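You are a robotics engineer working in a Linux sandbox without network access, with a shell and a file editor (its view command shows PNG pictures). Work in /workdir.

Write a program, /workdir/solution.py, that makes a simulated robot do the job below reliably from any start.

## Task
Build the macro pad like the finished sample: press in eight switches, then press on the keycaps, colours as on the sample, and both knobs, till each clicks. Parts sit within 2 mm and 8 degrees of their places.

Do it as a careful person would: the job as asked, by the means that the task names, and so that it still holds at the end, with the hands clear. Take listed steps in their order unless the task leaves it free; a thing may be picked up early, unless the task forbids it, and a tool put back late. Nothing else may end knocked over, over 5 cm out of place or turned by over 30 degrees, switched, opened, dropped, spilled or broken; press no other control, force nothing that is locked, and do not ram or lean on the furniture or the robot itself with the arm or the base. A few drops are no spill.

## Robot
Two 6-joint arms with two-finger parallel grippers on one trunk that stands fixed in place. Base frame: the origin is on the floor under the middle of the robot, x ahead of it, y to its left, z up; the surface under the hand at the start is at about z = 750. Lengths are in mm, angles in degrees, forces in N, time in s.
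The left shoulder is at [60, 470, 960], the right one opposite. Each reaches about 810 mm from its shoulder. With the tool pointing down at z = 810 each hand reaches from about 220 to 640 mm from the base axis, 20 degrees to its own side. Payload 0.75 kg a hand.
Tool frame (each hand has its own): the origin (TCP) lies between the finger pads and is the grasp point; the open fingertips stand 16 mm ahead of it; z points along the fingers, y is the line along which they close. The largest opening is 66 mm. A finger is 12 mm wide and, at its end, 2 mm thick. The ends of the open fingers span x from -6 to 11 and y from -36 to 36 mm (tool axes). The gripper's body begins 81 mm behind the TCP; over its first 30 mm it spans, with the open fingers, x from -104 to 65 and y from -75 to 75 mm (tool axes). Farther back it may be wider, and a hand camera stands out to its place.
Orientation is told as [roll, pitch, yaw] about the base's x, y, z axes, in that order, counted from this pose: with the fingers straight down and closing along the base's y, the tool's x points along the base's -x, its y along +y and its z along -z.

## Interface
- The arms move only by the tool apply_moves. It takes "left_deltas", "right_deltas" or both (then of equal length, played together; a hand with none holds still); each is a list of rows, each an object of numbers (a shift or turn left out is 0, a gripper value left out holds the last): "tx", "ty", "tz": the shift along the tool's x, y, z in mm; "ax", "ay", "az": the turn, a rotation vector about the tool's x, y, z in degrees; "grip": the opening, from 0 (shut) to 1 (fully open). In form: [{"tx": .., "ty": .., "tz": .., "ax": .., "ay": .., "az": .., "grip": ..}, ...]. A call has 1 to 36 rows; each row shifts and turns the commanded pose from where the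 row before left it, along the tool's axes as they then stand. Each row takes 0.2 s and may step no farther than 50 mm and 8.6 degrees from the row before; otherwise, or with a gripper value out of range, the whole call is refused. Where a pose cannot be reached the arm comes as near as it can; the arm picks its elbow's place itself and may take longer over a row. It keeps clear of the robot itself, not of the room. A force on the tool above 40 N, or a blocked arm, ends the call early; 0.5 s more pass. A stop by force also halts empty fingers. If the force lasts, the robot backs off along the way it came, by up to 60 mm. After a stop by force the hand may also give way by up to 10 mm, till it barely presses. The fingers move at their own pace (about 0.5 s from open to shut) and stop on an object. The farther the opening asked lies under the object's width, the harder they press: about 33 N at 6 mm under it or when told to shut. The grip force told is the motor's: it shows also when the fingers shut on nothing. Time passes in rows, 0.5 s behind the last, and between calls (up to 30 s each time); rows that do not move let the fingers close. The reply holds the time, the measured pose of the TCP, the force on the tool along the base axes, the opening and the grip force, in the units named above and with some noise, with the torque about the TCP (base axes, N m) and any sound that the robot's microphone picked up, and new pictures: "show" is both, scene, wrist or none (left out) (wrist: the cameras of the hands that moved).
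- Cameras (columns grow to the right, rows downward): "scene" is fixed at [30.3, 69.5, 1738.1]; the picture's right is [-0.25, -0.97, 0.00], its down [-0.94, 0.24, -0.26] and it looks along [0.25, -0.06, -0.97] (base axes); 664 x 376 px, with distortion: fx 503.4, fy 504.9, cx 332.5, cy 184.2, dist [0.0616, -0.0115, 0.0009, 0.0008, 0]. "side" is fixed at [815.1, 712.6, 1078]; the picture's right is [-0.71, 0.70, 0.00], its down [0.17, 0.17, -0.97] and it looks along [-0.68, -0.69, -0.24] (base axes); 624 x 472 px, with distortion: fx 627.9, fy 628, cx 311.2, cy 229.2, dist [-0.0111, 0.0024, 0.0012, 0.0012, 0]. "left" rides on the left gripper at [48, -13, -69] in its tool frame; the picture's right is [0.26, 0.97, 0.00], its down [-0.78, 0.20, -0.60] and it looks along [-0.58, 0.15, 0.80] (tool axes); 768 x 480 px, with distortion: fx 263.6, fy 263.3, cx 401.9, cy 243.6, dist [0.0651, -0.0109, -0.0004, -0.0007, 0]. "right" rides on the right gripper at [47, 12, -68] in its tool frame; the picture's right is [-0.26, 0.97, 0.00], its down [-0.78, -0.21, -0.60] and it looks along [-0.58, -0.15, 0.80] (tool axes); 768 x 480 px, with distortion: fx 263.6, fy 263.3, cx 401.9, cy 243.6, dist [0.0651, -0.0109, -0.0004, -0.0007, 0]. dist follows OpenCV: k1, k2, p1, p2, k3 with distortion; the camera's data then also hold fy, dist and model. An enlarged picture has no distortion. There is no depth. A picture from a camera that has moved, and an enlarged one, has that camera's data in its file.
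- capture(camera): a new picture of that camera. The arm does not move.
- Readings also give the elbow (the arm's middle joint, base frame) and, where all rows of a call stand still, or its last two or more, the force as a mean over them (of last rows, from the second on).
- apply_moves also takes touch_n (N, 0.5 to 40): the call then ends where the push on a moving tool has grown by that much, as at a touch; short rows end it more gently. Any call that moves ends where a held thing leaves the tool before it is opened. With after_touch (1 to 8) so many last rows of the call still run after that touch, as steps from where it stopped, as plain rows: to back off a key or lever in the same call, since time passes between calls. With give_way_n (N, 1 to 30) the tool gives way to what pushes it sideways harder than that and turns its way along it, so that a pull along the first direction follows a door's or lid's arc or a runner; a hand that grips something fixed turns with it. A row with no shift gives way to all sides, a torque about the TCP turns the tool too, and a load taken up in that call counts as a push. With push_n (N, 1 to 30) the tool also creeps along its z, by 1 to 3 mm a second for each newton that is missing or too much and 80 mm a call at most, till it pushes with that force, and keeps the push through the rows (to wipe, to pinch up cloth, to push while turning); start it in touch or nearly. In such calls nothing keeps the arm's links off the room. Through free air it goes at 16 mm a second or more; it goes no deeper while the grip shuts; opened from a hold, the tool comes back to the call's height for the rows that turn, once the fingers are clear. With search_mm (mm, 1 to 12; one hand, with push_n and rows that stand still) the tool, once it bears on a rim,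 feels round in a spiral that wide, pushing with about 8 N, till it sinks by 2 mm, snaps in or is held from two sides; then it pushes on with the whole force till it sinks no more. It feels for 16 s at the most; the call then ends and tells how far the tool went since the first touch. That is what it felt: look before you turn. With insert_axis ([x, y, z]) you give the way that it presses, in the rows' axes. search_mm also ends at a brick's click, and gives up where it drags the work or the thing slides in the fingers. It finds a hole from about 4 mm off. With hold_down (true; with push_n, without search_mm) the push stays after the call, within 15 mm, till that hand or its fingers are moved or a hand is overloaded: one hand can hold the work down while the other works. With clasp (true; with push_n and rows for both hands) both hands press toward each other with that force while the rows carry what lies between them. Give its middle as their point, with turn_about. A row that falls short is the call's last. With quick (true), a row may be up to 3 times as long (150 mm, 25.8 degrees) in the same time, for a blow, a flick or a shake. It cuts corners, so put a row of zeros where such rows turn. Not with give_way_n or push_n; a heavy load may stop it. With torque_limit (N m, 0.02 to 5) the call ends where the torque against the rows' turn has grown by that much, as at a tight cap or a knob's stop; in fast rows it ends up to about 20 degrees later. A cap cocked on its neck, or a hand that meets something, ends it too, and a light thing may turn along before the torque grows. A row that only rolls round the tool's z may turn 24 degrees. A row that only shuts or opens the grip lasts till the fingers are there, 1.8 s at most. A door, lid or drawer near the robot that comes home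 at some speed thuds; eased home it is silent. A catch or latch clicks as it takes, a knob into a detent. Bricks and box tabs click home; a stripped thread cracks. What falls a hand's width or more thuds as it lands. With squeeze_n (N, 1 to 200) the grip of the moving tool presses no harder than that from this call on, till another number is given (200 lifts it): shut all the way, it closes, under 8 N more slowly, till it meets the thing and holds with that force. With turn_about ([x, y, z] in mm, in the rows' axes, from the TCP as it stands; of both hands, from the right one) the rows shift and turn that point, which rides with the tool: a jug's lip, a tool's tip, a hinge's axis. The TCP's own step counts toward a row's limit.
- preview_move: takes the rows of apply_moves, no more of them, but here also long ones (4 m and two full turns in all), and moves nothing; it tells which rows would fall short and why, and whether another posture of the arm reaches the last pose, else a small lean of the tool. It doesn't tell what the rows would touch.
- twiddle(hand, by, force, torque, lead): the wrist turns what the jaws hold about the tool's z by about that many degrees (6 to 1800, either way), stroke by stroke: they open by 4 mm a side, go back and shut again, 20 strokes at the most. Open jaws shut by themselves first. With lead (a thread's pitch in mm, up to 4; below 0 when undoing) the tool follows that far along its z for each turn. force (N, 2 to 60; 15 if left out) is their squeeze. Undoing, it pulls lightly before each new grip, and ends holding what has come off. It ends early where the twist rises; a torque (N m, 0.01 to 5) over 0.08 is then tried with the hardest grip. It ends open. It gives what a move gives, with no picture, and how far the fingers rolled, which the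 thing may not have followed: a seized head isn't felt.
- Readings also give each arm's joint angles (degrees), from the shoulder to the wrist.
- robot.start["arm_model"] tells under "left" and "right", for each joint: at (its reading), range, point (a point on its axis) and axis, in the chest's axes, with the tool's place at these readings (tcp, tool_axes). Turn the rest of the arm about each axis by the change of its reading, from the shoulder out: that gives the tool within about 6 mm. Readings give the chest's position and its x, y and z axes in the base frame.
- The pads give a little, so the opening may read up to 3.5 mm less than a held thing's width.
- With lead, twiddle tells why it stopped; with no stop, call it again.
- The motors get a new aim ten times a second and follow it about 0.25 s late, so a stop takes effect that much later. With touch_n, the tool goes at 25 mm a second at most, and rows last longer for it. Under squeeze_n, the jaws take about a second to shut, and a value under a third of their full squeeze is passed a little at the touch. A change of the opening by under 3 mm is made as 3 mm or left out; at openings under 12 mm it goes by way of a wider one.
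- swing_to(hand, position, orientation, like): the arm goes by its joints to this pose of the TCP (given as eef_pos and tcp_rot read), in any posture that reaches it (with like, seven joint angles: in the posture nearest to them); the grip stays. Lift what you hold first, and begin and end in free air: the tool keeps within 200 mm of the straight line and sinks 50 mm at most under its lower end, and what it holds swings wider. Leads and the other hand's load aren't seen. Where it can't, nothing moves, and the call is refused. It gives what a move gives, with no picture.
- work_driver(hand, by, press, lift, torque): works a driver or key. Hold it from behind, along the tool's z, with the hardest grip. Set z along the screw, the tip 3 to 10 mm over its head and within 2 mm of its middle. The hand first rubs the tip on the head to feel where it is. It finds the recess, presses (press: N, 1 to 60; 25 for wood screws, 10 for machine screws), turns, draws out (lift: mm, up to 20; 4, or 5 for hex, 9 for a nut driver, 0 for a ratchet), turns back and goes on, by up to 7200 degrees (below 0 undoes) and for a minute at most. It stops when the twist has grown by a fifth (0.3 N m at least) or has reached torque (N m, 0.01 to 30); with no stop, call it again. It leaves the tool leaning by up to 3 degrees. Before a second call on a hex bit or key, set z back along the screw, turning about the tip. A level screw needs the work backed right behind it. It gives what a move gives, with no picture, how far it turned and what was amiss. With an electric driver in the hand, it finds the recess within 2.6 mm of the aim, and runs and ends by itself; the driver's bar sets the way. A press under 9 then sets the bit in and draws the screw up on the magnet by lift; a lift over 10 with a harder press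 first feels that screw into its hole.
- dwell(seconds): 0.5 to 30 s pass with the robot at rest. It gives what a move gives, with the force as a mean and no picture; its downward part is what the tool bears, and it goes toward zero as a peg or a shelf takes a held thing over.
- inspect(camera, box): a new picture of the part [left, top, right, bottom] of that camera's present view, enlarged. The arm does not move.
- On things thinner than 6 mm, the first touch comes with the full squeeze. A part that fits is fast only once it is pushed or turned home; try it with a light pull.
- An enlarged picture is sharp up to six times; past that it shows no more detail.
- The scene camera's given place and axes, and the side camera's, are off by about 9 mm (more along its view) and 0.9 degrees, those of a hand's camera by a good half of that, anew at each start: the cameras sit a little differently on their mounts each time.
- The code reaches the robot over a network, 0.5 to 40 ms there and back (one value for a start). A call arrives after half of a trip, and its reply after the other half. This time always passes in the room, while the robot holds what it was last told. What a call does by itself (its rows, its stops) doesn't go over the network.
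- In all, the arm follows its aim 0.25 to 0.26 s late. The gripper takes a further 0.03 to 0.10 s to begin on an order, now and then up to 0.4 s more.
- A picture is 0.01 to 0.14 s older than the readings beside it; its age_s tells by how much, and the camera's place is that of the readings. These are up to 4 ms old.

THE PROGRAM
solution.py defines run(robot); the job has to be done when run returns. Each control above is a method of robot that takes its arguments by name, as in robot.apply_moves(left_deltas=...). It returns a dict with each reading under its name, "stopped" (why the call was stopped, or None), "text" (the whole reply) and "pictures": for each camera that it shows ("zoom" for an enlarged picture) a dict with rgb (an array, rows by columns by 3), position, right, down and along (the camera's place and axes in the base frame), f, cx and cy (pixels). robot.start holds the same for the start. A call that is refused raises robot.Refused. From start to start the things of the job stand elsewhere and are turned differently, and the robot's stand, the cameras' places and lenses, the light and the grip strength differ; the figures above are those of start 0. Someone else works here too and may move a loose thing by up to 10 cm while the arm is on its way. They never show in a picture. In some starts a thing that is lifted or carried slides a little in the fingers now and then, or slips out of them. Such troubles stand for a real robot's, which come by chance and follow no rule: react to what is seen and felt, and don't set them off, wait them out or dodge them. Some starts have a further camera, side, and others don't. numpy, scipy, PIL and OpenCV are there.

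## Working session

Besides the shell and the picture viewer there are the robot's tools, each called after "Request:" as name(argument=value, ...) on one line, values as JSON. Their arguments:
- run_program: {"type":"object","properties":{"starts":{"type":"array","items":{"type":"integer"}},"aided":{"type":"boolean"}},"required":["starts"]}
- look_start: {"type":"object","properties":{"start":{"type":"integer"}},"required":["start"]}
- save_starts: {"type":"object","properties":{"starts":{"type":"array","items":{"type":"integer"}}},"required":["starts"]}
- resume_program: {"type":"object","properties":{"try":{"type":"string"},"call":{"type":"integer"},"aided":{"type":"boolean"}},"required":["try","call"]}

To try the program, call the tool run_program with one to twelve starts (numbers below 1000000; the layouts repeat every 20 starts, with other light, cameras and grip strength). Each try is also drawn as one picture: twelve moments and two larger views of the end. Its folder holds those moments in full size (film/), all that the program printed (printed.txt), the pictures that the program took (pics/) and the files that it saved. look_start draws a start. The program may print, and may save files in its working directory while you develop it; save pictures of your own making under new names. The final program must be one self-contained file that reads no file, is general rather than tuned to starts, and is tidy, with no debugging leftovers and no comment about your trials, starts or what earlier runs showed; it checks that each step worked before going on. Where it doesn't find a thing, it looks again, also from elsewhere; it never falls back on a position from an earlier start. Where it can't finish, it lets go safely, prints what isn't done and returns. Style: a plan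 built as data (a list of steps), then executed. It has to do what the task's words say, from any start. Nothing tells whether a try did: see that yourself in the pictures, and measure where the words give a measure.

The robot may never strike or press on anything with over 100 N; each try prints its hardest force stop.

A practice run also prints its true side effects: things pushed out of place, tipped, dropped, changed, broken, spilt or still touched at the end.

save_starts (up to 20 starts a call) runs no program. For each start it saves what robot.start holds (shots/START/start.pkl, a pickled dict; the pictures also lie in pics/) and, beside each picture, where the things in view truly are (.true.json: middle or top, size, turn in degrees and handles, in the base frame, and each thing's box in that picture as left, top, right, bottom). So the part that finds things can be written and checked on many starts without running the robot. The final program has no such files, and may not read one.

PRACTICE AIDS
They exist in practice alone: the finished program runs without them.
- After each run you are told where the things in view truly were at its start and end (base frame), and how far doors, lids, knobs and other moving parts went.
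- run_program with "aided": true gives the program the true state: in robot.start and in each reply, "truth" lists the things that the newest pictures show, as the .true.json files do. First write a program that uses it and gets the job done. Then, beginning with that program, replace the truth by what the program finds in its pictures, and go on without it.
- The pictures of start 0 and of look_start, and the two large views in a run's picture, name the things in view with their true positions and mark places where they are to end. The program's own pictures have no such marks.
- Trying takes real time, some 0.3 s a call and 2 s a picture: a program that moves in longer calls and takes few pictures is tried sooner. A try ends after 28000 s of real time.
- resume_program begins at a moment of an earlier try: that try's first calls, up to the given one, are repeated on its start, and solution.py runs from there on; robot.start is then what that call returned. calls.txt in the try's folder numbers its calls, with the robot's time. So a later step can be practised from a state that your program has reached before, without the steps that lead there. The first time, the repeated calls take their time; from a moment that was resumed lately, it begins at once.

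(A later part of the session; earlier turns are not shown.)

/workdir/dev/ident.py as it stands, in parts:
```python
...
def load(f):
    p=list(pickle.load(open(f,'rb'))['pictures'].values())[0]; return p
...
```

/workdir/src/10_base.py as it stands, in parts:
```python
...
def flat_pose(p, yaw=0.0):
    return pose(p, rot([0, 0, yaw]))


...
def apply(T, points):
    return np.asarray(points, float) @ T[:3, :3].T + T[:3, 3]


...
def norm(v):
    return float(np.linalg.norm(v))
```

```bash
cd /workdir; cat src/30_fit.py; cat dev/core.py; cat dev/lib0.py; cat dev/k2.py
```

```text
# ---------------------------------------------------------------- fitting shapes to pictures

CONTRAST = np.array([[0, 0, 0], [0.58, 0.58, 0.58], [-0.58, -0.58, -0.58], [0.82, -0.41, -0.41], [-0.71, 0, 0.71]])


class View:
    """An undistorted picture together with the believed pose of its camera."""

    def __init__(self, picture, camera):
        self.rgb = picture["rgb"]
        self.f = picture["f"]
        self.centre = np.array([picture["cx"], picture["cy"]])
        self.camera = camera
        self.soft = cv2.GaussianBlur(np.sqrt(self.rgb.astype(np.float32) + 6), (0, 0), 0.8)

    @property
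    def eye(self):
        return self.camera[:3, 3]

    def project(self, points):
        p = apply(inv(self.camera), points)
        return p[..., :2] / np.maximum(p[..., 2:], 1.0) * self.f + self.centre

    def rays(self, pixels):
        flat = (np.asarray(pixels, float) - self.centre) / self.f
        return np.concatenate([flat, np.ones_like(flat[..., :1])], -1) @ self.camera[:3, :3].T

    def on_level(self, pixels, z):
        """Where the pixels' rays meet the height z."""
        rays = self.rays(pixels)
        return self.eye + rays * (z - self.eye[2]) / np.minimum(rays[..., 2:], -1e-3)

    def inside(self, pixels, margin=2):
        size = np.array(self.rgb.shape[1::-1])
        return np.all((pixels > margin) & (pixels < size - 1 - margin), axis=-1)

    def scale(self, point):
        """Pixels per mm at a point."""
        return self.f / max(apply(inv(self.camera), point)[2], 1.0)

    def read(self, pixels, image=None):
        pixels = pixels.astype(np.float32)
        image = self.soft if image is None else image
        return cv2.remap(image, pixels[..., 0], pixels[..., 1], cv2.INTER_LINEAR, borderMode=cv2.BORDER_REPLICATE)

    def covered(self, points, blockers, margin=0.6):
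        """Which points lie behind one of the (shape, pose) pairs."""
        hidden = np.zeros(len(points), bool)
        for shape, T in blockers:
            back = inv(T)
            hidden |= shape.hides(apply(back, points), apply(back, self.eye), margin)
        return hidden


class Edges:
    """The picture's edge strength across each visible edge sample of a shape at a pose."""

    def __init__(self, view, shape, T, reach, blockers=()):
        rows = shape.samples(apply(inv(T), view.eye))
        self.total = len(rows)
        points = apply(T, rows[:, :3])
        pixels = view.project(points)
        keep = view.inside(pixels, 3) & ~view.covered(points, blockers)
        self.rows, self.points, self.pixels = rows[keep], points[keep], pixels[keep]
        self.view, self.reach = view, int(np.ceil(reach))
        if len(self.rows) < 8:
            raise Lost(f"too little of the {shape.name} is in view")
        tangent = unit(view.project(self.points + 0.1 * self.rows[:, 3:6] @ T[:3, :3].T) - self.pixels)
        self.normal = np.c_[-tangent[:, 1], tangent[:, 0]]
        across = np.arange(-self.reach - 2, self.reach + 3)
        line = self.pixels[:, None] + across[:, None] * self.normal[:, None]
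        profile = sum(view.read(line + k * tangent[:, None]) for k in (-1.5, 0, 1.5)) / 3
        step = profile[:, :-2] - profile[:, 2:]
        kind = self.rows[:, 6].astype(int)
        signed = np.maximum(np.einsum("nsc,nc->ns", step, CONTRAST[kind]), 0)
        self.strength = np.where((kind == ANY)[:, None], np.linalg.norm(step, axis=2), signed)
        self.strength *= view.inside(line[:, 1:-1], 0)

    def jacobian(self, points, pivot):
        """Pixels across each edge per mm and per degree (about the pivot) of the shape's motion."""
        axes = self.view.camera[:3, :3]
        p = (points - self.view.eye) @ axes
        pull = np.c_[self.normal, -(self.normal * p[:, :2]).sum(1) / p[:, 2]] * self.view.f / p[:, 2:]
        pull = pull @ axes.T
        return np.c_[pull, np.radians(np.cross(points - pivot, pull))]

    def peaks(self, count=4, floor=0.3):
        """Offsets and strengths of the strongest edges across each sample."""
        a, b, c = self.strength[:, :-2], self.strength[:, 1:-1], self.strength[:, 2:]
        height = np.where((b >= a) & (b > c) & (b > floor), b, 0)
        offset = np.arange(-self.reach, self.reach + 1) + 0.5 * (a - c) / np.minimum(a - 2 * b + c, -1e-6)
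        best = np.argsort(-height, axis=1)[:, :count]
        return np.take_along_axis(offset, best, 1), np.take_along_axis(height, best, 1)

    def votes(self, offsets, blur):
        """How well edges are met if the samples move by these offsets (one row of them for each guess)."""
        place, height = self.peaks(6)
        grid = np.arange(-self.reach - 1, self.reach + 2)
        near = np.exp(-0.5 * ((grid[:, None] - place[:, None]) / blur) ** 2)
        merit = (near * (height / (height + 1.0))[:, None]).max(2)
        merit[:, [0, -1]] = 0
        index = np.clip(np.rint(offsets).astype(int) + self.reach + 1, 0, len(grid) - 1)
        return merit[np.arange(len(merit)), index].mean(-1)


class Lost(Exception):
    """Something wasn't found where it was looked for."""


@dataclass
class Fit:
    pose: np.ndarray
    score: float  # share of the visible edge samples that lie on an edge of the picture
    count: int  # number of visible edge samples
    spread: np.ndarray  # covariance of shift and turn about the shape's centre


def information(shift, turn, axes=np.eye(3)):
    """Inverse covariance of a pose, from its standard deviations along the given axes."""
    result = np.zeros((6, 6))
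    result[:3, :3] = axes @ np.diag(1 / (np.ones(3) * shift) ** 2) @ axes.T
    result[3:, 3:] = axes @ np.diag(1 / (np.ones(3) * turn) ** 2) @ axes.T
    return result


def refine(view, shape, T, prior, info, blockers=(), reaches=(6, 3, 2)):
    """Pull the shape onto the picture's edges, held near the prior pose by the information matrix."""
    middle = pose(shape.centre)
    for reach in reaches:
        seen = Edges(view, shape, T, reach + 1, blockers)
        place, height = seen.peaks()
        merit = height / (height + 0.7)
        index = np.arange(len(place))
        for width in np.geomspace(0.7 * reach, max(0.3 * reach, 0.7), 4):
            points = apply(T, seen.rows[:, :3])
            miss = place - ((view.project(points) - seen.pixels) * seen.normal).sum(1)[:, None]
            weight = merit / (1 + (miss / width) ** 2) ** 2
            pick = weight.argmax(1)
            miss, weight = miss[index, pick], weight[index, pick]
            J = seen.jacobian(points, apply(T, shape.centre))
            noise = max(width, 0.8) ** 2
            H = J.T @ (J * weight[:, None]) / noise + info
            pull = J.T @ (weight * miss) / noise + info @ gap(T @ middle, prior @ middle)
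            T = moved(T @ middle, np.linalg.solve(H, pull)) @ inv(middle)
    hit = (merit[index, pick] > 0) * np.exp(-0.5 * (miss / 0.8) ** 2) * np.sqrt(merit[index, pick])
    return Fit(T, float(hit.mean()), len(hit), np.linalg.inv(H))


def locate(view, shape, guess, info, blockers=(), reach=4.0, tries=3, prior=None):
    """Search up to reach mm around the guess, then refine the best few places."""
    pivot = apply(guess, shape.centre)
    scale = view.scale(pivot)
    span = max(reach * scale, 3.0)
    seen = Edges(view, shape, guess, 1.42 * span, blockers)
    pitch = max(1.0, span / 14)
    steps = np.arange(-np.ceil(span / pitch), np.ceil(span / pitch) + 1) * pitch
    shifts = np.stack(np.meshgrid(steps, steps), -1)
    score = seen.votes(shifts @ seen.normal.T, max(1.5, pitch)).astype(np.float32)
    tops = np.argwhere(score == cv2.dilate(score, np.ones((3, 3))))
    tops = sorted(tops, key=lambda ij: -score[tuple(ij)])[:tries]
    fits = []
    for ij in tops:
        start = shifted(guess, view.camera[:3, :2] @ shifts[tuple(ij)] / scale)
        fits.append(refine(view, shape, start, guess if prior is None else prior, info, blockers))
    return max(fits, key=lambda fit: fit.score)


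import glob,sys,pickle,time
sys.path.insert(0,'/workdir/dev')
for f in sorted(glob.glob('/workdir/src/[0-8]*.py')): exec(compile(open(f).read(),f,'exec'),globals())
from plot import grid,panel
np.set_printoptions(suppress=True,linewidth=200,precision=2)
def cam_of(p):
    u,_,vt=np.linalg.svd(np.array([p['right'],p['down'],p['along']]).T); return pose(p['position'],u@vt)
def show(view,items,blockers=(),z=1,crop=None,txt=''):
    im=cv2.resize(view.rgb[...,::-1],None,fx=z,fy=z,interpolation=cv2.INTER_AREA if z<1 else cv2.INTER_CUBIC).copy()
    for k,(shape,T) in enumerate(items):
        rows=shape.samples(apply(inv(T),view.eye)); P=apply(T,rows[:,:3]); P=P[~view.covered(P,[b for b in blockers if b[1] is not T])]
        for u in (view.project(P)+.5)*z-.5:
            if abs(u).max()<5000: cv2.circle(im,(int(u[0]*16),int(u[1]*16)),13,[(0,255,0),(255,0,255),(255,255,0)][k%3],-1,cv2.LINE_AA,4)
    if crop:
        c=(view.project(apply(items[0][1],items[0][0].centre))*z).astype(int); c=np.clip(c,crop,np.maximum(crop,np.array(im.shape[1::-1])-crop)); im=im[c[1]-crop:c[1]+crop,c[0]-crop:c[0]+crop].copy()
    cv2.putText(im,txt,(3,14),0,.45,(0,0,0),3);cv2.putText(im,txt,(3,14),0,.45,(255,255,0))
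    return im
import numpy as np, cv2, pickle, time, os, sys
from scipy.spatial.transform import Rotation as Rot
R0=np.diag([-1.,1.,-1.])
def rpy(r): return Rot.from_euler('xyz',r,degrees=True).as_matrix()@R0
def to_rpy(R): return Rot.from_matrix(R@R0).as_euler('xyz',degrees=True)
class Arm:
    def __init__(s,robot,side):
        s.robot,s.side=robot,side
        s.read(robot.start); s.cp,s.cR=s.p.copy(),s.R.copy()
    def read(s,r):
        s.r=r; s.p=np.array(r[s.side+'_eef_pos'],float); s.R=rpy(r[s.side+'_tcp_rot'])
    def rows(s,p,R,step=40,astep=8,n=None):
        p=np.array(p,float)
        rv=Rot.from_matrix(s.cR.T@R).as_rotvec()
        if n is None: n=int(max(1,np.ceil(np.linalg.norm(p-s.cp)/step),np.ceil(np.degrees(np.linalg.norm(rv))/astep)))
        d=(p-s.cp)/n; out=[]; Rc=s.cR
        for i in range(n):
            t=Rc.T@d; a=np.degrees(rv/n)
            out.append(dict(tx=t[0],ty=t[1],tz=t[2],ax=a[0],ay=a[1],az=a[2]))
            Rc=Rc@Rot.from_rotvec(rv/n).as_matrix()
        s.cp,s.cR=p,R
        return [{k:float(v) for k,v in o.items()} for o in out]
    def send(s,rows,**kw):
        r=s.robot.apply_moves(**{s.side+'_deltas':rows},**kw); s.read(r); return r
    def go(s,p,R=None,grip=None,step=40,n=None,still=0,**kw):
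        rows=s.rows(p,s.cR if R is None else R,step,n=n)+[{'tx':0.} for i in range(still)]
        if grip is not None: rows[0]['grip']=grip
        r=s.send(rows,**kw); s.log(); return r
    def log(s,tag=''):
        r=s.r
        print(tag,s.side,'t',r['t'],'cmd',s.cp.round(1),'err',(s.p-s.cp).round(1),'rot',to_rpy(s.cR).round(1),'rerr',np.degrees(Rot.from_matrix(s.R@s.cR.T).as_rotvec()).round(1),'F',r[s.side+'_ft_force'],'op',r[s.side+'_opening'],r[s.side+'_gripper_force'],r['stopped'])
N=[0]
def keep(r,name):
    pickle.dump(r,open(f'{name}.pkl','wb'))
class Kin:
    def __init__(s,start,side):
        m=start['arm_model'][side]; idx=[0,1,3,4,5,6]
        s.at=np.array(m['at'])[idx]; s.pt=np.array(m['point'])[idx]+[0,0,960.]; s.ax=np.array(m['axis'])[idx]
        s.ax/=np.linalg.norm(s.ax,axis=1)[:,None]
        s.tcp=np.array(m['tcp'])+[0,0,960.]; u,_,vt=np.linalg.svd(np.array(m['tool_axes']).T); s.R=u@vt
    def fk(s,q):
        R=np.eye(3); t=np.zeros(3); P=[];A=[]
        for i in range(6):
            P.append(R@s.pt[i]+t); A.append(R@s.ax[i])
            Ri=Rot.from_rotvec(s.ax[i]*np.radians(q[i]-s.at[i])).as_matrix()
            t=R@(s.pt[i]-Ri@s.pt[i])+t; R=R@Ri
        p=R@s.tcp+t
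        J=np.array([np.r_[np.cross(a,p-o)*np.pi/180,a] for a,o in zip(A,P)]).T
        return p,R@s.R,J
    def ik(s,p,R,q):
        q=np.array(q,float)
        for i in range(30):
            p0,R_,J=s.fk(q)
            e=np.r_[p-p0,np.degrees(Rot.from_matrix(R@R_.T).as_rotvec())]
            d=np.linalg.solve(J,e); q+=d*min(1,20/max(1e-9,abs(d).max()))
            if abs(d).max()<1e-4: break
        return q
def jq(r,side): return np.array(r[side+'_joint angles'])[[0,1,3,4,5,6]]
from core import *
from lib0 import Kin,jq,rpy
from scipy.optimize import least_squares
C=pickle.load(open('calib.pkl','rb'))
for (s,side),D in C.items():
    st=pickle.load(open(f'../shots/{s}/start.pkl','rb')); K=Kin(st,side)
    tool=lambda r:pose(r[side+'_eef_pos'],rpy(r[side+'_tcp_rot']))
    M=inv(tool(st))@cam_of(st['pictures'][side])
    Q=[K.ik((d[1]@inv(M))[:3,3],(d[1]@inv(M))[:3,:3],jq(d[0],side)) for d in D]
    Qc=[K.ik(d[3],d[4],q) for d,q in zip(D,Q)]
    def grav(q):
        p,R,J=K.fk(q); return J[2,:]/10
    for mode in ('off','off+flex','off+flex+lash','+base'):
        def res(x,raw=False):
            o=[]
            for d,q,qc in zip(D,Q,Qc):
                dq=x[:6].copy()
                if 'flex' in mode or 'base' in mode: dq+=x[15:21]*grav(q)
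                if 'lash' in mode: dq+=x[21:27]*np.tanh((qc-q)/.1)
                p,R,_=K.fk(q+dq); cam=pose(p,R)@M@pose(x[6:9],rot(x[9:12]))
                if 'base' in mode: cam=moved(pose([60,470*(1 if side=='left' else -1),960]),x[27:33])@pose([-60,-470*(1 if side=='left' else -1),-960])@cam
                g=gap(moved(d[5],np.r_[x[12:14],0,0,0,x[14]]),cam@inv(d[2])); o.append(g)
            if raw: return np.array(o)
            return np.r_[(np.array(o)/[.5,.5,.5,.15,.15,.15]).ravel(),x[:6]/3,x[6:9]/4,x[9:12]/.5,x[12:15]/.4,x[15:21]/1,x[21:27]/.3,x[27:30]/5,x[30:33]/1]
        x=least_squares(res,np.zeros(33),loss='soft_l1').x
        print(s,side,len(D),mode,'rms',np.sqrt((res(x,True)**2).mean(0)),'off',x[:6],'mnt',x[6:12],'flex',x[[16,17,19]] if mode!='off' else '', x[21:27] if 'lash' in mode else '', x[27:33] if 'base' in mode else '')
```

View /workdir/start0/pics/000_scene.png

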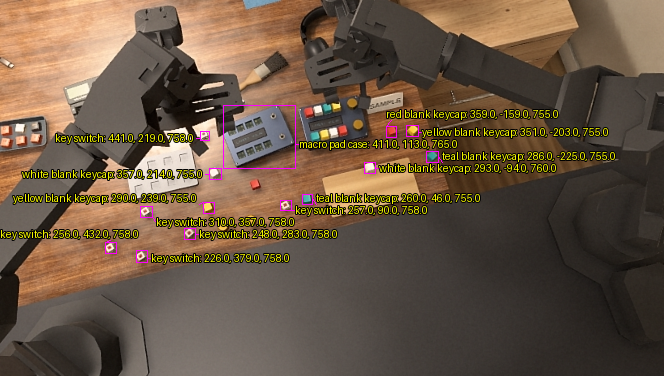

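```bash
cd /workdir; ls start0/pics shots/0 shots/0/pics runs/005_start0 runs/005_start0/pics | head -100; cat shots/0/pics/*scene*.true.json | head -c 3000; cat solution.py | tail -40
```

```text
runs/005_start0:
calls.txt
cap0.pkl
cap1.pkl
cap2.pkl
cap3.pkl
film
film.png
fing0.25.pkl
fing0.25w.pkl
fing0.45.pkl
fing0.45w.pkl
fing0.6.pkl
fing0.6w.pkl
fing0.pkl
fing0w.pkl
fing1.pkl
fing1w.pkl
knob0.pkl
knob1.pkl
knob2.pkl
knob3.pkl
log.txt
pics
printed.txt
sample0.pkl
sample1.pkl
solution.py

runs/005_start0/pics:
000_left.json
000_left.png
000_right.json
000_right.png
000_scene.json
000_scene.png
000_side.json
000_side.png
003_left.json
003_left.png
005_zoom.json
005_zoom.png
006_left.json
006_left.png
007_zoom.json
007_zoom.png
008_left.json
008_left.png
009_zoom.json
009_zoom.png
010_left.json
010_left.png
011_zoom.json
011_zoom.png
012_left.json
012_left.png
014_zoom.json
014_zoom.png
017_left.json
017_left.png
018_zoom.json
018_zoom.png
019_left.json
019_left.png
021_zoom.json
021_zoom.png
022_left.json
022_left.png
023_zoom.json
023_zoom.png
024_left.json
024_left.png
025_zoom.json
025_zoom.png
029_left.json
029_left.png
030_zoom.json
030_zoom.png
031_left.json
031_left.png
032_zoom.json
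032_zoom.png
033_left.json
033_left.png
035_zoom.json
035_zoom.png
036_left.json
036_left.png
037_zoom.json
037_zoom.png
040_left.json
040_left.png
042_zoom.json
042_zoom.png
043_left.json
043_left.png
044_zoom.json
044_zoom.png

shots/0:
{"time_s": 0.0, "things": [{"name": "macro pad case", "centre": [411.0, 113.0, 765.0], "size": [128.0, 92.0, 31.0], "yaw": -81.0, "tilt": 0, "foot_top_z": [750.0, 781.0], "box": [223, 105, 295, 168]}, {"name": "key switch", "centre": [257.0, 90.0, 758.0], "size": [16.0, 16.0, 15.0], "yaw": 14.0, "tilt": 0, "foot_top_z": [750.0, 765.0], "box": [280, 200, 291, 210]}, {"name": "red blank keycap", "centre": [359.0, -159.0, 755.0], "size": [18.0, 18.0, 11.0], "yaw": 97.0, "tilt": 0, "foot_top_z": [750.0, 761.0], "box": [386, 126, 396, 137]}, {"name": "key switch", "centre": [248.0, 283.0, 758.0], "size": [16.0, 16.0, 15.0], "yaw": -62.0, "tilt": 0, "foot_top_z": [750.0, 765.0], "box": [184, 228, 195, 239]}, {"name": "white blank keycap", "centre": [293.0, -94.0, 760.0], "size": [18.0, 18.0, 11.0], "yaw": -177.0, "tilt": 0, "foot_top_z": [755.0, 766.0], "box": [364, 162, 375, 173]}, {"name": "key switch", "centre": [467.0, 324.0, 758.0], "size": [16.0, 16.0, 15.0], "yaw": 106.0, "tilt": 0, "foot_top_z": [750.0, 765.0]}, {"name": "teal blank keycap", "centre": [286.0, -225.0, 755.0], "size": [18.0, 18.0, 11.0], "yaw": 29.0, "tilt": 0, "foot_top_z": [750.0, 761.0], "box": [426, 151, 438, 162]}, {"name": "key switch", "centre": [494.0, 133.0, 758.0], "size": [16.0, 16.0, 15.0], "yaw": 38.0, "tilt": 0, "foot_top_z": [750.0, 765.0]}, {"name": "yellow blank keycap", "centre": [290.0, 239.0, 755.0], "size": [18.0, 18.0, 11.0], "yaw": 11.0, "tilt": 0, "foot_top_z": [750.0, 761.0], "box": [203, 202, 214, 213]}, {"name": "key switch", "centre": [441.0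, 219.0, 758.0], "size": [16.0, 16.0, 15.0], "yaw": 11.0, "tilt": 0, "foot_top_z": [750.0, 765.0], "box": [200, 131, 209, 140]}, {"name": "teal blank keycap", "centre": [260.0, 46.0, 755.0], "size": [18.0, 18.0, 11.0], "yaw": 174.0, "tilt": 0, "foot_top_z": [750.0, 761.0], "box": [302, 194, 312, 204]}, {"name": "key switch", "centre": [310.0, 357.0, 758.0], "size": [16.0, 16.0, 15.0], "yaw": 115.0, "tilt": 0, "foot_top_z": [750.0, 765.0], "box": [140, 206, 152, 217]}, {"name": "yellow blank keycap", "centre": [351.0, -203.0, 755.0], "size": [18.0, 18.0, 11.0], "yaw": -147.0, "tilt": 0, "foot_top_z": [750.0, 761.0], "box": [406, 125, 418, 136]}, {"name": "key switch", "centre": [256.0, 432.0, 758.0], "size": [16.0, 16.0, 15.0], "yaw": 20.0, "tilt": 0, "foot_top_z": [750.0, 765.0], "box": [105, 242, 116, 253]}, {"name": "white blank keycap", "centre": [357.0, 214.0, 755.0], "size": [18.0, 18.0, 11.0], "yaw": -72.0, "tilt": 0, "foot_top_z": [750.0, 761.0], "box": [209, 168, 221, 179]}, {"name": "key switch", "centre": [226.0, 379.0, 758.0], "size": [16.0, 16.0, 15.0], "yaw": 21.0, "tilt": 0, "foot_top_z": [750.0, 765.0], "box": [136, 250, 147, 262]}]}        return q
def jq(r,side): return np.array(r[side+'_joint angles'])[[0,1,3,4,5,6]]
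def run(robot):
    sys.stdout=open('log.txt','w')
    np.set_printoptions(suppress=True,linewidth=200,precision=2)
    L,Rr=Arm(robot,'left'),Arm(robot,'right')
    K=Kin(robot.start,'left')
    Rr.go([330,-330,1000],rpy([0,0,0]))
    L.go([400,113,900],rpy([0,0,0]))
    L.go([400,113,850],step=10)
    log=[]
    def goq(q,n=1,still=0,tag='',via=None):
        rows=[]
        for v in (via or []):
            p,R,_=K.fk(v); rows+=L.rows(p,R,n=1)
        p,R,_=K.fk(q)
        r=L.send(rows+L.rows(p,R,n=n)+[{'tx':0.}]*still)
        log.append((tag,q.copy(),K.ik(L.p,L.R,q),jq(r,'left'),L.p.copy(),r['t'],K.fk(q)[2]))
    q=K.ik(L.cp,L.cR,jq(L.r,'left'))
    def centre():
        q=K.ik(L.p,L.R,jq(L.r,'left'))-[0,.6,-.2,0,.1,0]; goq(q); goq(q); return q
    for j,st in ((0,.025),(2,.05),(4,.07),(1,.07),(3,.07)):
        q=centre()
        if j==1: q[1]+=.7
        for sg in (1,-1):
            if j==1 and sg<0: q[1]-=1.8
            for i in range(25):
                q[j]+=sg*st; goq(q,tag=f'r{j}')
    for j,a0,da in ((0,.15,.03),(2,.3,.06),(4,.3,.08)):
        q=centre()
        for i in range(10):
            for sg in (1,-1):
                v=q.copy(); v[j]+=sg*(a0+da*i); goq(q,via=[v],tag=f'p{j}')
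    r=robot.swing_to(hand='left',position=[400,150,880],orientation=[0,0,0]); print(r['text'])
    r=robot.swing_to(hand='left',position=[400,150,885],orientation=[0,0,0]); print(r['text'])
    r=robot.swing_to(hand='left',position=[400,150,885],orientation=[0,0,0]); print(r['text'])
    print(robot.preview_move(left_deltas=[{'tx':-400}])['text'])
    print(robot.preview_move(left_deltas=[{'tx':250}])['text'])
    print(robot.preview_move(left_deltas=[{'tx':150,'tz':110},{'tx':20},{'tx':10},{'tx':10},{'tx':10},{'tx':10},{'tx':10}]))
    pickle.dump(log,open('log.pkl','wb')); sys.stdout.flush()
```

```bash
cd /workdir; cat dev/mont.py; ls runs/004_start0/*.pkl; python3 dev/mont.py runs/005_start0 2 0.8 sample0 sample1 fing0.25 fing0.45w knob1 cap1
```

```text
import sys,pickle,cv2,numpy as np
sys.path.insert(0,'/workdir/dev')
from plot import grid
d,n,sc=sys.argv[1],int(sys.argv[2]),float(sys.argv[3])
ims=[]
for f in sys.argv[4:]:
    if f.endswith('.png'): im=cv2.imread(f'{d}/{f}')
    else:
        p=pickle.load(open(f'{d}/{f}.pkl','rb'))['pictures']; im=list(p.values())[0]['rgb'][...,::-1].copy()
    im=cv2.resize(im,None,fx=sc,fy=sc,interpolation=cv2.INTER_AREA); cv2.putText(im,f,(3,14),0,.5,(255,255,0)); ims.append(im)
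cv2.imwrite('/workdir/dev/o.png',grid(ims,n))
runs/004_start0/cap0.pkl
runs/004_start0/cap1.pkl
runs/004_start0/cap2.pkl
runs/004_start0/case0.pkl
runs/004_start0/case1.pkl
runs/004_start0/case2.pkl
runs/004_start0/case3.pkl
runs/004_start0/fing0.25.pkl
runs/004_start0/fing0.25w.pkl
runs/004_start0/fing0.45.pkl
runs/004_start0/fing0.45w.pkl
runs/004_start0/fing0.6.pkl
runs/004_start0/fing0.6w.pkl
runs/004_start0/fing0.pkl
runs/004_start0/fing0w.pkl
runs/004_start0/fing1.pkl
runs/004_start0/fing1w.pkl
runs/004_start0/sample0.pkl
runs/004_start0/sample1.pkl
runs/004_start0/sample2.pkl
runs/004_start0/sw0.pkl
runs/004_start0/sw1.pkl
runs/004_start0/sw2.pkl
```

View /workdir/dev/o.png

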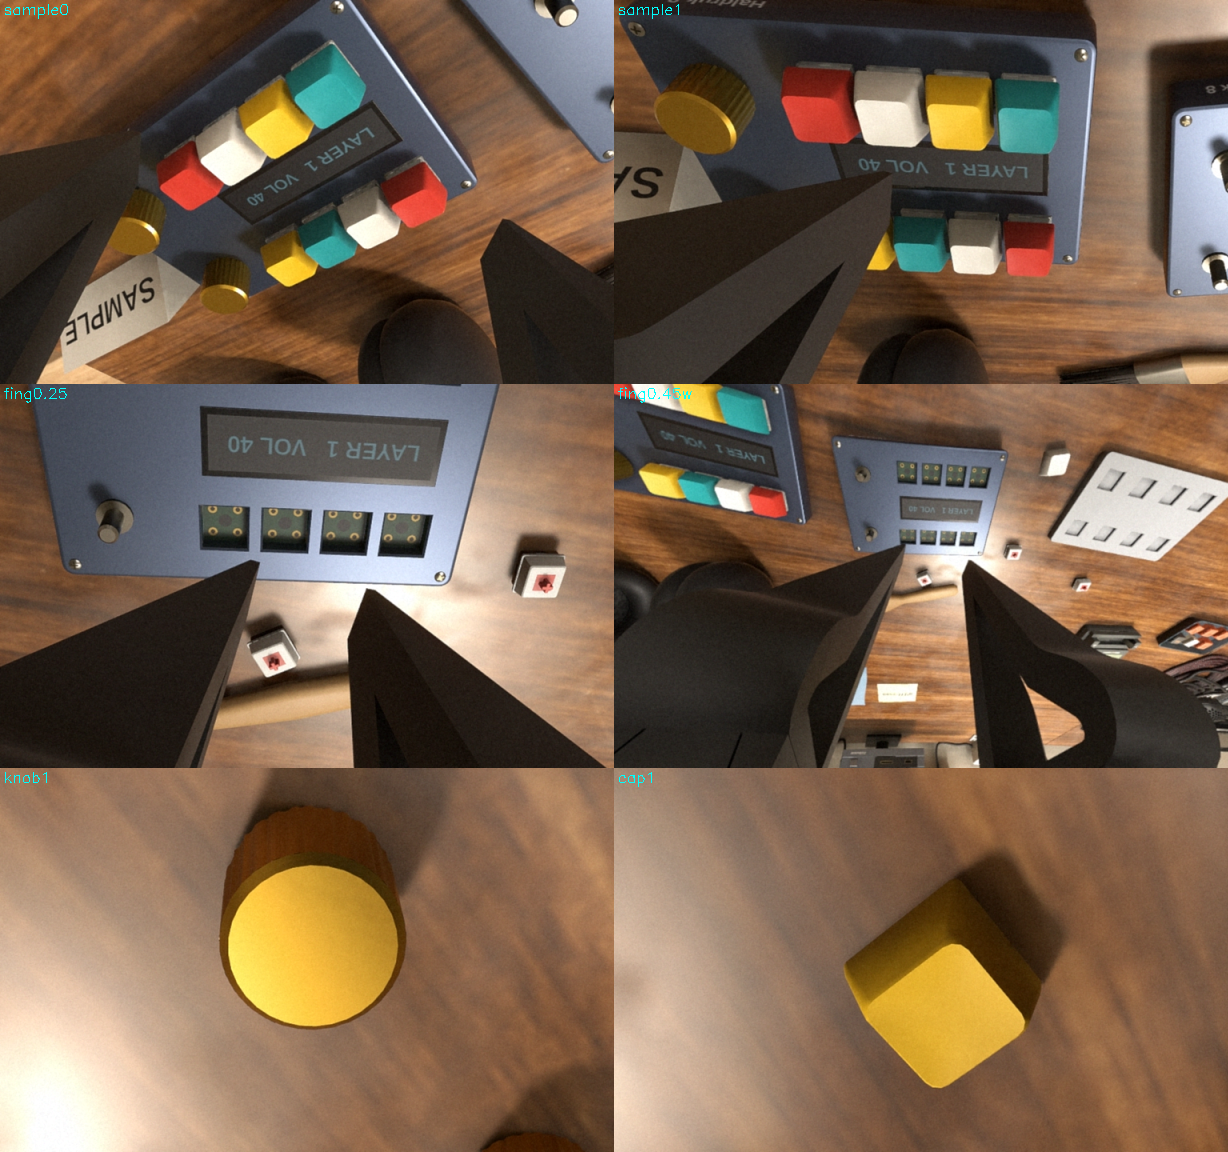

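```bash
cd /workdir/dev; cat > r1.py <<'E'
from core import *
import json
from lib0 import Kin
for s in range(20):
    th={}
    for f in glob.glob(f'../shots/{s}/pics/*.true.json'):
        for t in json.load(open(f))['things']: th[(t['name'],tuple(t['centre']))]=t
    c=[t for t in th.values() if 'case' in t['name']][0]
    T=flat_pose([*c['centre'][:2],769],c['yaw'])
    st=pickle.load(open(f'../shots/{s}/start.pkl','rb'))
    out=[]
    for side in ('left','right'):
      sh=np.array(st['arm_model'][side]['point'][1])+[0,0,960]
      sh=np.array([60,470 if side=='left' else -470,960])
      for ax in (0,1):
        need=[]
        for k in KEYS:
            p=apply(T,[*k,22]); best=99
            for l in sorted(np.arange(-60,61),key=abs):
                w=p+200*(np.cos(np.radians(l))*UP+np.sin(np.radians(l))*T[:3,ax])
                if norm(w-sh)<590: best=abs(l);break
            need.append(best)
        out.append((min(need),max(need)))
    print(s,c['centre'],c['yaw'],[(int(a),int(b)) for a,b in out])
st=pickle.load(open(f'../shots/0/start.pkl','rb'))
for k,v in st['arm_model']['left'].items(): print(k,v)
E
python3 r1.py
```

```text
0 [411.0, 113.0, 765.0] -81.0 [(0, 0), (0, 0), (26, 99), (35, 99)]
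1 [505.0, 42.0, 765.0] -92.0 [(0, 28), (0, 23), (25, 99), (35, 99)]
2 [398.0, 114.0, 765.0] -82.0 [(0, 0), (0, 0), (23, 99), (33, 99)]
3 [501.0, 86.0, 765.0] -90.0 [(0, 11), (0, 10), (39, 99), (99, 99)]
4 [418.0, 154.0, 765.0] -86.0 [(0, 0), (0, 0), (41, 99), (99, 99)]
5 [445.0, 230.0, 765.0] -90.0 [(0, 0), (0, 0), (99, 99), (99, 99)]
6 [391.0, 165.0, 765.0] -172.0 [(0, 0), (0, 0), (99, 99), (40, 99)]
7 [395.0, 30.0, 765.0] -90.0 [(0, 0), (0, 0), (0, 24), (0, 44)]
8 [397.0, 84.0, 765.0] -88.0 [(0, 0), (0, 0), (12, 44), (21, 99)]
9 [430.0, 76.0, 765.0] 89.0 [(0, 1), (0, 2), (7, 37), (10, 99)]
10 [379.0, 10.0, 765.0] 10.0 [(0, 1), (0, 1), (0, 7), (0, 6)]
11 [453.0, 10.0, 765.0] -83.0 [(0, 15), (0, 23), (2, 39), (2, 39)]
12 [318.0, 114.0, 765.0] 40.0 [(0, 0), (0, 0), (0, 25), (0, 99)]
13 [462.0, 51.0, 765.0] -86.0 [(0, 7), (0, 9), (17, 99), (20, 99)]
14 [417.0, 91.0, 765.0] -90.0 [(0, 0), (0, 0), (18, 54), (35, 99)]
15 [516.0, 142.0, 765.0] -99.0 [(0, 2), (0, 1), (99, 99), (99, 99)]
16 [435.0, 153.0, 765.0] -87.0 [(0, 0), (0, 0), (45, 99), (99, 99)]
17 [495.0, 80.0, 765.0] -90.0 [(0, 11), (0, 9), (34, 99), (99, 99)]
18 [396.0, 164.0, 765.0] -92.0 [(0, 0), (0, 0), (37, 99), (99, 99)]
19 [396.0, 119.0, 765.0] 90.0 [(0, 0), (0, 0), (13, 44), (24, 99)]
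at [49.75, 4.55, 0.0, 78.5, -0.05, 97.57, 49.67]
range [[-175.0, 175.0], [-104.0, 70.0], [0.0, 0.0], [2.0, 178.0], [-175.0, 175.0], [-105.0, 126.0], [-175.0, 175.0]]
point [[60.0, 470.0, -48.0], [60.0, 470.0, 0.0], [60.0, 470.0, 0.0], [113.7, 406.5, 294.3], [242.0, 255.0, 318.5], [306.1, 179.2, 330.6], [305.5, 180.1, 225.9]]
axis [[0.0, 0.0, -1.0], [0.7633, 0.6461, 0.0], [0.0, 0.0, 0.0], [0.7633, 0.6461, 0.0], [-0.6413, 0.7577, -0.121], [0.7632, 0.6461, 0.0009], [0.0063, -0.0089, 0.9999]]
slides [False, False, False, False, False, False, False]
tcp [304.9, 181.0, 130.9]
tool_axes [[-1.0, 0.0005, 0.0055], [0.0005, 1.0, 0.0089], [-0.0055, 0.0089, -0.9999]]
```

```bash
cd /workdir/dev; python3 - <<'E'
from core import *
for n in ('fing0.25','fing0.25w','cap1'):
    r=pickle.load(open(f'../runs/005_start0/{n}.pkl','rb'))
    print(n,[k for k in r]); 
    for k,p in r['pictures'].items(): print(k,{a:(b if a!='rgb' else b.shape) for a,b in p.items()})
    print(r['text'][:900])
st=pickle.load(open('../shots/0/start.pkl','rb')); print([k for k in st]); print(st['text'][-600:] if 'text' in st else '')
E
cat ../runs/007_start0/log.txt | tail -60 | cut -c1-250 | head -40; cat k3.py | head -60
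```

```text
fing0.25 ['stopped', 'text', '3.02 times; it has an f, cx and cy of its own', 'truth', 'pictures']
zoom {'position': array([351.4,  99.5, 951.7]), 'right': array([-0.25,  0.97,  0.  ]), 'down': array([0.77, 0.2 , 0.6 ]), 'along': array([ 0.58,  0.15, -0.8 ]), 'f': 797.1, 'cx': 383.2, 'cy': 339.7, 'age_s': 0.13, 'rgb': (480, 768, 3)}
3.02 times; it has an f, cx and cy of its own
fing0.25w ['stopped', 'text', 't', 'left_eef_pos', 'left_tcp_rot', 'left_ft_force', 'left_mean force', 'left_torque', 'left_opening', 'left_gripper_force', 'left_joint angles', 'left_elbow', 'right_eef_pos', 'right_tcp_rot', 'right_ft_force', 'right_mean force', 'right_torque', 'right_opening', 'right_gripper_force', 'right_joint angles', 'right_elbow', "left joints allow a turn about the tool's z of", 'chest position', 'chest axes', 'truth', 'pictures']
left {'position': array([351.4,  99.5, 951.7]), 'right': array([-0.25,  0.97,  0.  ]), 'down': array([0.77, 0.2 , 0.6 ]), 'along': array([ 0.58,  0.15, -0.8 ]), 'f': 263.6, 'cx': 401.9, 'cy': 243.6, 'fy': 263.3, 'dist': array([ 0.07, -0.01, -0.  , -0.  ,  0.  ]), 'model': 'radial', 'age_s': 0.1, 'rgb': (480, 768, 3)}
t: 10.0
left_eef_pos: [398.9, 112.2, 882.3]
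left_tcp_rot: [0.0, -0.1, -0.1]
left_ft_force: [-3.6, 4.4, 0.7]
left_mean force: [-5.02, 5.25, 0.76]
left_torque: [0.05, 0.12, 0.01]
left_opening: 17.1
left_gripper_force: 0.1
left_joint angles: [46.6, 32.2, 0.0, 77.4, -0.1, 70.5, 46.4]
left_elbow: [204.0, 316.9, 1182.0]
right_eef_pos: [330.5, -328.8, 997.2]
right_tcp_rot: [0.4, 0.6, 0.1]
right_ft_force: [4.8, 1.9, -0.3]
right_mean force: [3.56, 2.1, 0.67]
right_torque: [-0.13, 0.1, 0.04]
right_opening: 66.1
right_gripper_force: 0.1
right_joint angles: [27.1, -8.5, 0.0, 111.7, 0.7, 77.2, 26.8]
right_elbow: [73.0, -462.7, 1266.2]
left joints allow a turn about the tool's z of: [220.0, -120.0]
chest position: [-0.0, -0.0, 959.9]
chest axes: [[1.0, 0.0, 0.0], [0.0, 1.0, 0.0], [0.0, 0.0, 1.0]]
cap1 ['stopped', 'text', '5.03 times; it has an f, cx and cy of its own', 'truth', 'pictures']
zoom {'position': array([271.2, 189.2, 875.1]), 'right': array([-0.91,  0.41,  0.02]), 'down': array([0.34, 0.72, 0.6 ]), 'along': array([ 0.24,  0.55, -0.8 ]), 'f': 1326.1, 'cx': 408.4, 'cy': 581.7, 'age_s': 0.113, 'rgb': (480, 768, 3)}
5.03 times; it has an f, cx and cy of its own
['stopped', 'text', 't', 'left_eef_pos', 'left_tcp_rot', 'left_ft_force', 'left_torque', 'left_opening', 'left_gripper_force', 'left_joint angles', 'left_elbow', 'right_eef_pos', 'right_tcp_rot', 'right_ft_force', 'right_torque', 'right_opening', 'right_gripper_force', 'right_joint angles', 'right_elbow', 'chest position', 'chest axes', 'pictures', 'arm_model']
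, 0.3, 0.0]
left_ft_force: [1.1, 0.5, 0.8]
left_torque: [0.02, 0.0, -0.01]
left_opening: 66.1
left_gripper_force: 0.0
left_joint angles: [49.8, 4.6, 0.0, 78.5, -0.1, 97.6, 49.7]
left_elbow: [114.1, 405.9, 1253.9]
right_eef_pos: [347.6, -66.0, 1025.3]
right_tcp_rot: [-0.7, 0.5, 0.1]
right_ft_force: [-0.4, 0.8, 0.2]
right_torque: [-0.04, 0.02, -0.02]
right_opening: 66.1
right_gripper_force: 0.1
right_joint angles: [54.5, 29.8, 0.0, 53.6, 0.0, 97.4, 54.4]
right_elbow: [176.0, -305.8, 1190.9]
chest position: [-0.0, -0.0, 959.9]
chest axes: [[1.0, -0.0002, 0.0], [0.0002, 1.0, 0.0], [0.0, 0.0, 1.0]]
t: 256.4
left_eef_pos: [396.0, 150.5, 859.2]
left_tcp_rot: [1.9, 1.9, 0.0]
left_ft_force: [8.7, -7.7, -2.2]
left_torque: [0.04, 0.22, 0.05]
left_opening: 66.1
left_gripper_force: 0.1
left_joint angles: [43.6, 30.3, 0.0, 85.4, -0.1, 67.0, 43.6]
left_elbow: [206.9, 330.2, 1188.8]
right_eef_pos: [330.3, -329.4, 1000.5]
right_tcp_rot: [0.8, 0.0, 0.1]
right_ft_force: [0.5, 0.3, -0.2]
right_torque: [-0.04, 0.01, 0.0]
right_opening: 66.1
right_gripper_force: 0.1
right_joint angles: [27.0, -9.2, 0.0, 111.8, 0.8, 77.1, 26.6]
right_elbow: [70.1, -464.9, 1266.1]
chest position: [-0.0, -0.0, 959.9]
chest axes: [[1.0, 0.0, 0.0], [0.0, 1.0, 0.0], [0.0, 0.0, 1.0]]
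t: 257.1
left_eef_pos: [395.7, 151.8, 862.9]
left_tcp_rot: [1.9, 1.8, 0.0]
left_ft_force: [4.4, -4.7, -4.3]
left_torque: [-0.14, -0.09, -0.03]
left_opening: 66.1
left_gripper_force: 0.2
left_joint angles: [43.5, 29.7, 0.0, 85.6, -0.1, 67.3, 43.5]
left_elbow: [205.0, 332.1, 1191.1]
right_eef_pos: [330.3, -329.4, 1000.5]
right_tcp_rot: [0.8, 0.0, 0.1]
right_ft_force: [0.7, -0.9, -0.6]
right_torque: [0.03, -0.01, -0.01]
right_opening: 66.1
right_gripper_force: 0.0
right_joint angles: [27.0, -9.2, 0.0, 111.8, 0.8, 77.1, 26.6]
right_elbow: [70.1, -464.9, 1266.1]
chest position: [-0.0, -0.0, 959.9]
chest axes: [[1.0, 0.0, 0.0], [0.0, 1.0, 0.0], [0.0, 0.0, 1.0]]
t: 257.8
left_eef_pos: [395.7, 151.9, 863.1]
from core import *
from lib0 import Kin,jq,rpy
C=pickle.load(open('calib.pkl','rb')); S=[[] for j in range(6)]; E=[[] for j in range(6)]
for (s,side),D in C.items():
    st=pickle.load(open(f'../shots/{s}/start.pkl','rb')); K=Kin(st,side); X=[];Y=[];G=[]
    for d in D:
        r=d[0]; q=K.ik(np.array(r[side+'_eef_pos']),rpy(r[side+'_tcp_rot']),jq(r,side)); qc=K.ik(d[3],d[4],q); J=K.fk(q)[2]
        tau=J[:3].T@r[side+'_ft_force']*180/np.pi/1000+J[3:].T@r[side+'_torque']
        X.append(qc-q);Y.append(tau);G.append(abs(J[2,1])*180/np.pi)
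    X,Y=np.array(X),np.array(Y)
    print(s,side,[tuple(np.polyfit(X[:,j],Y[:,j],1).round(2).tolist()) for j in range(6)])
    for j in range(6): S[j].append((X[:,j],Y[:,j])); E[j].append((np.array(G),-X[:,j]))
cv2.imwrite('o.png',grid([panel(S[j],line=False,title=f'J{j+1} torque vs cmd-q',w=260,h=240) for j in range(6)]+[panel(E[j],line=False,title=f'J{j+1} q-cmd vs reach',w=260,h=240) for j in range(6)],6))
```

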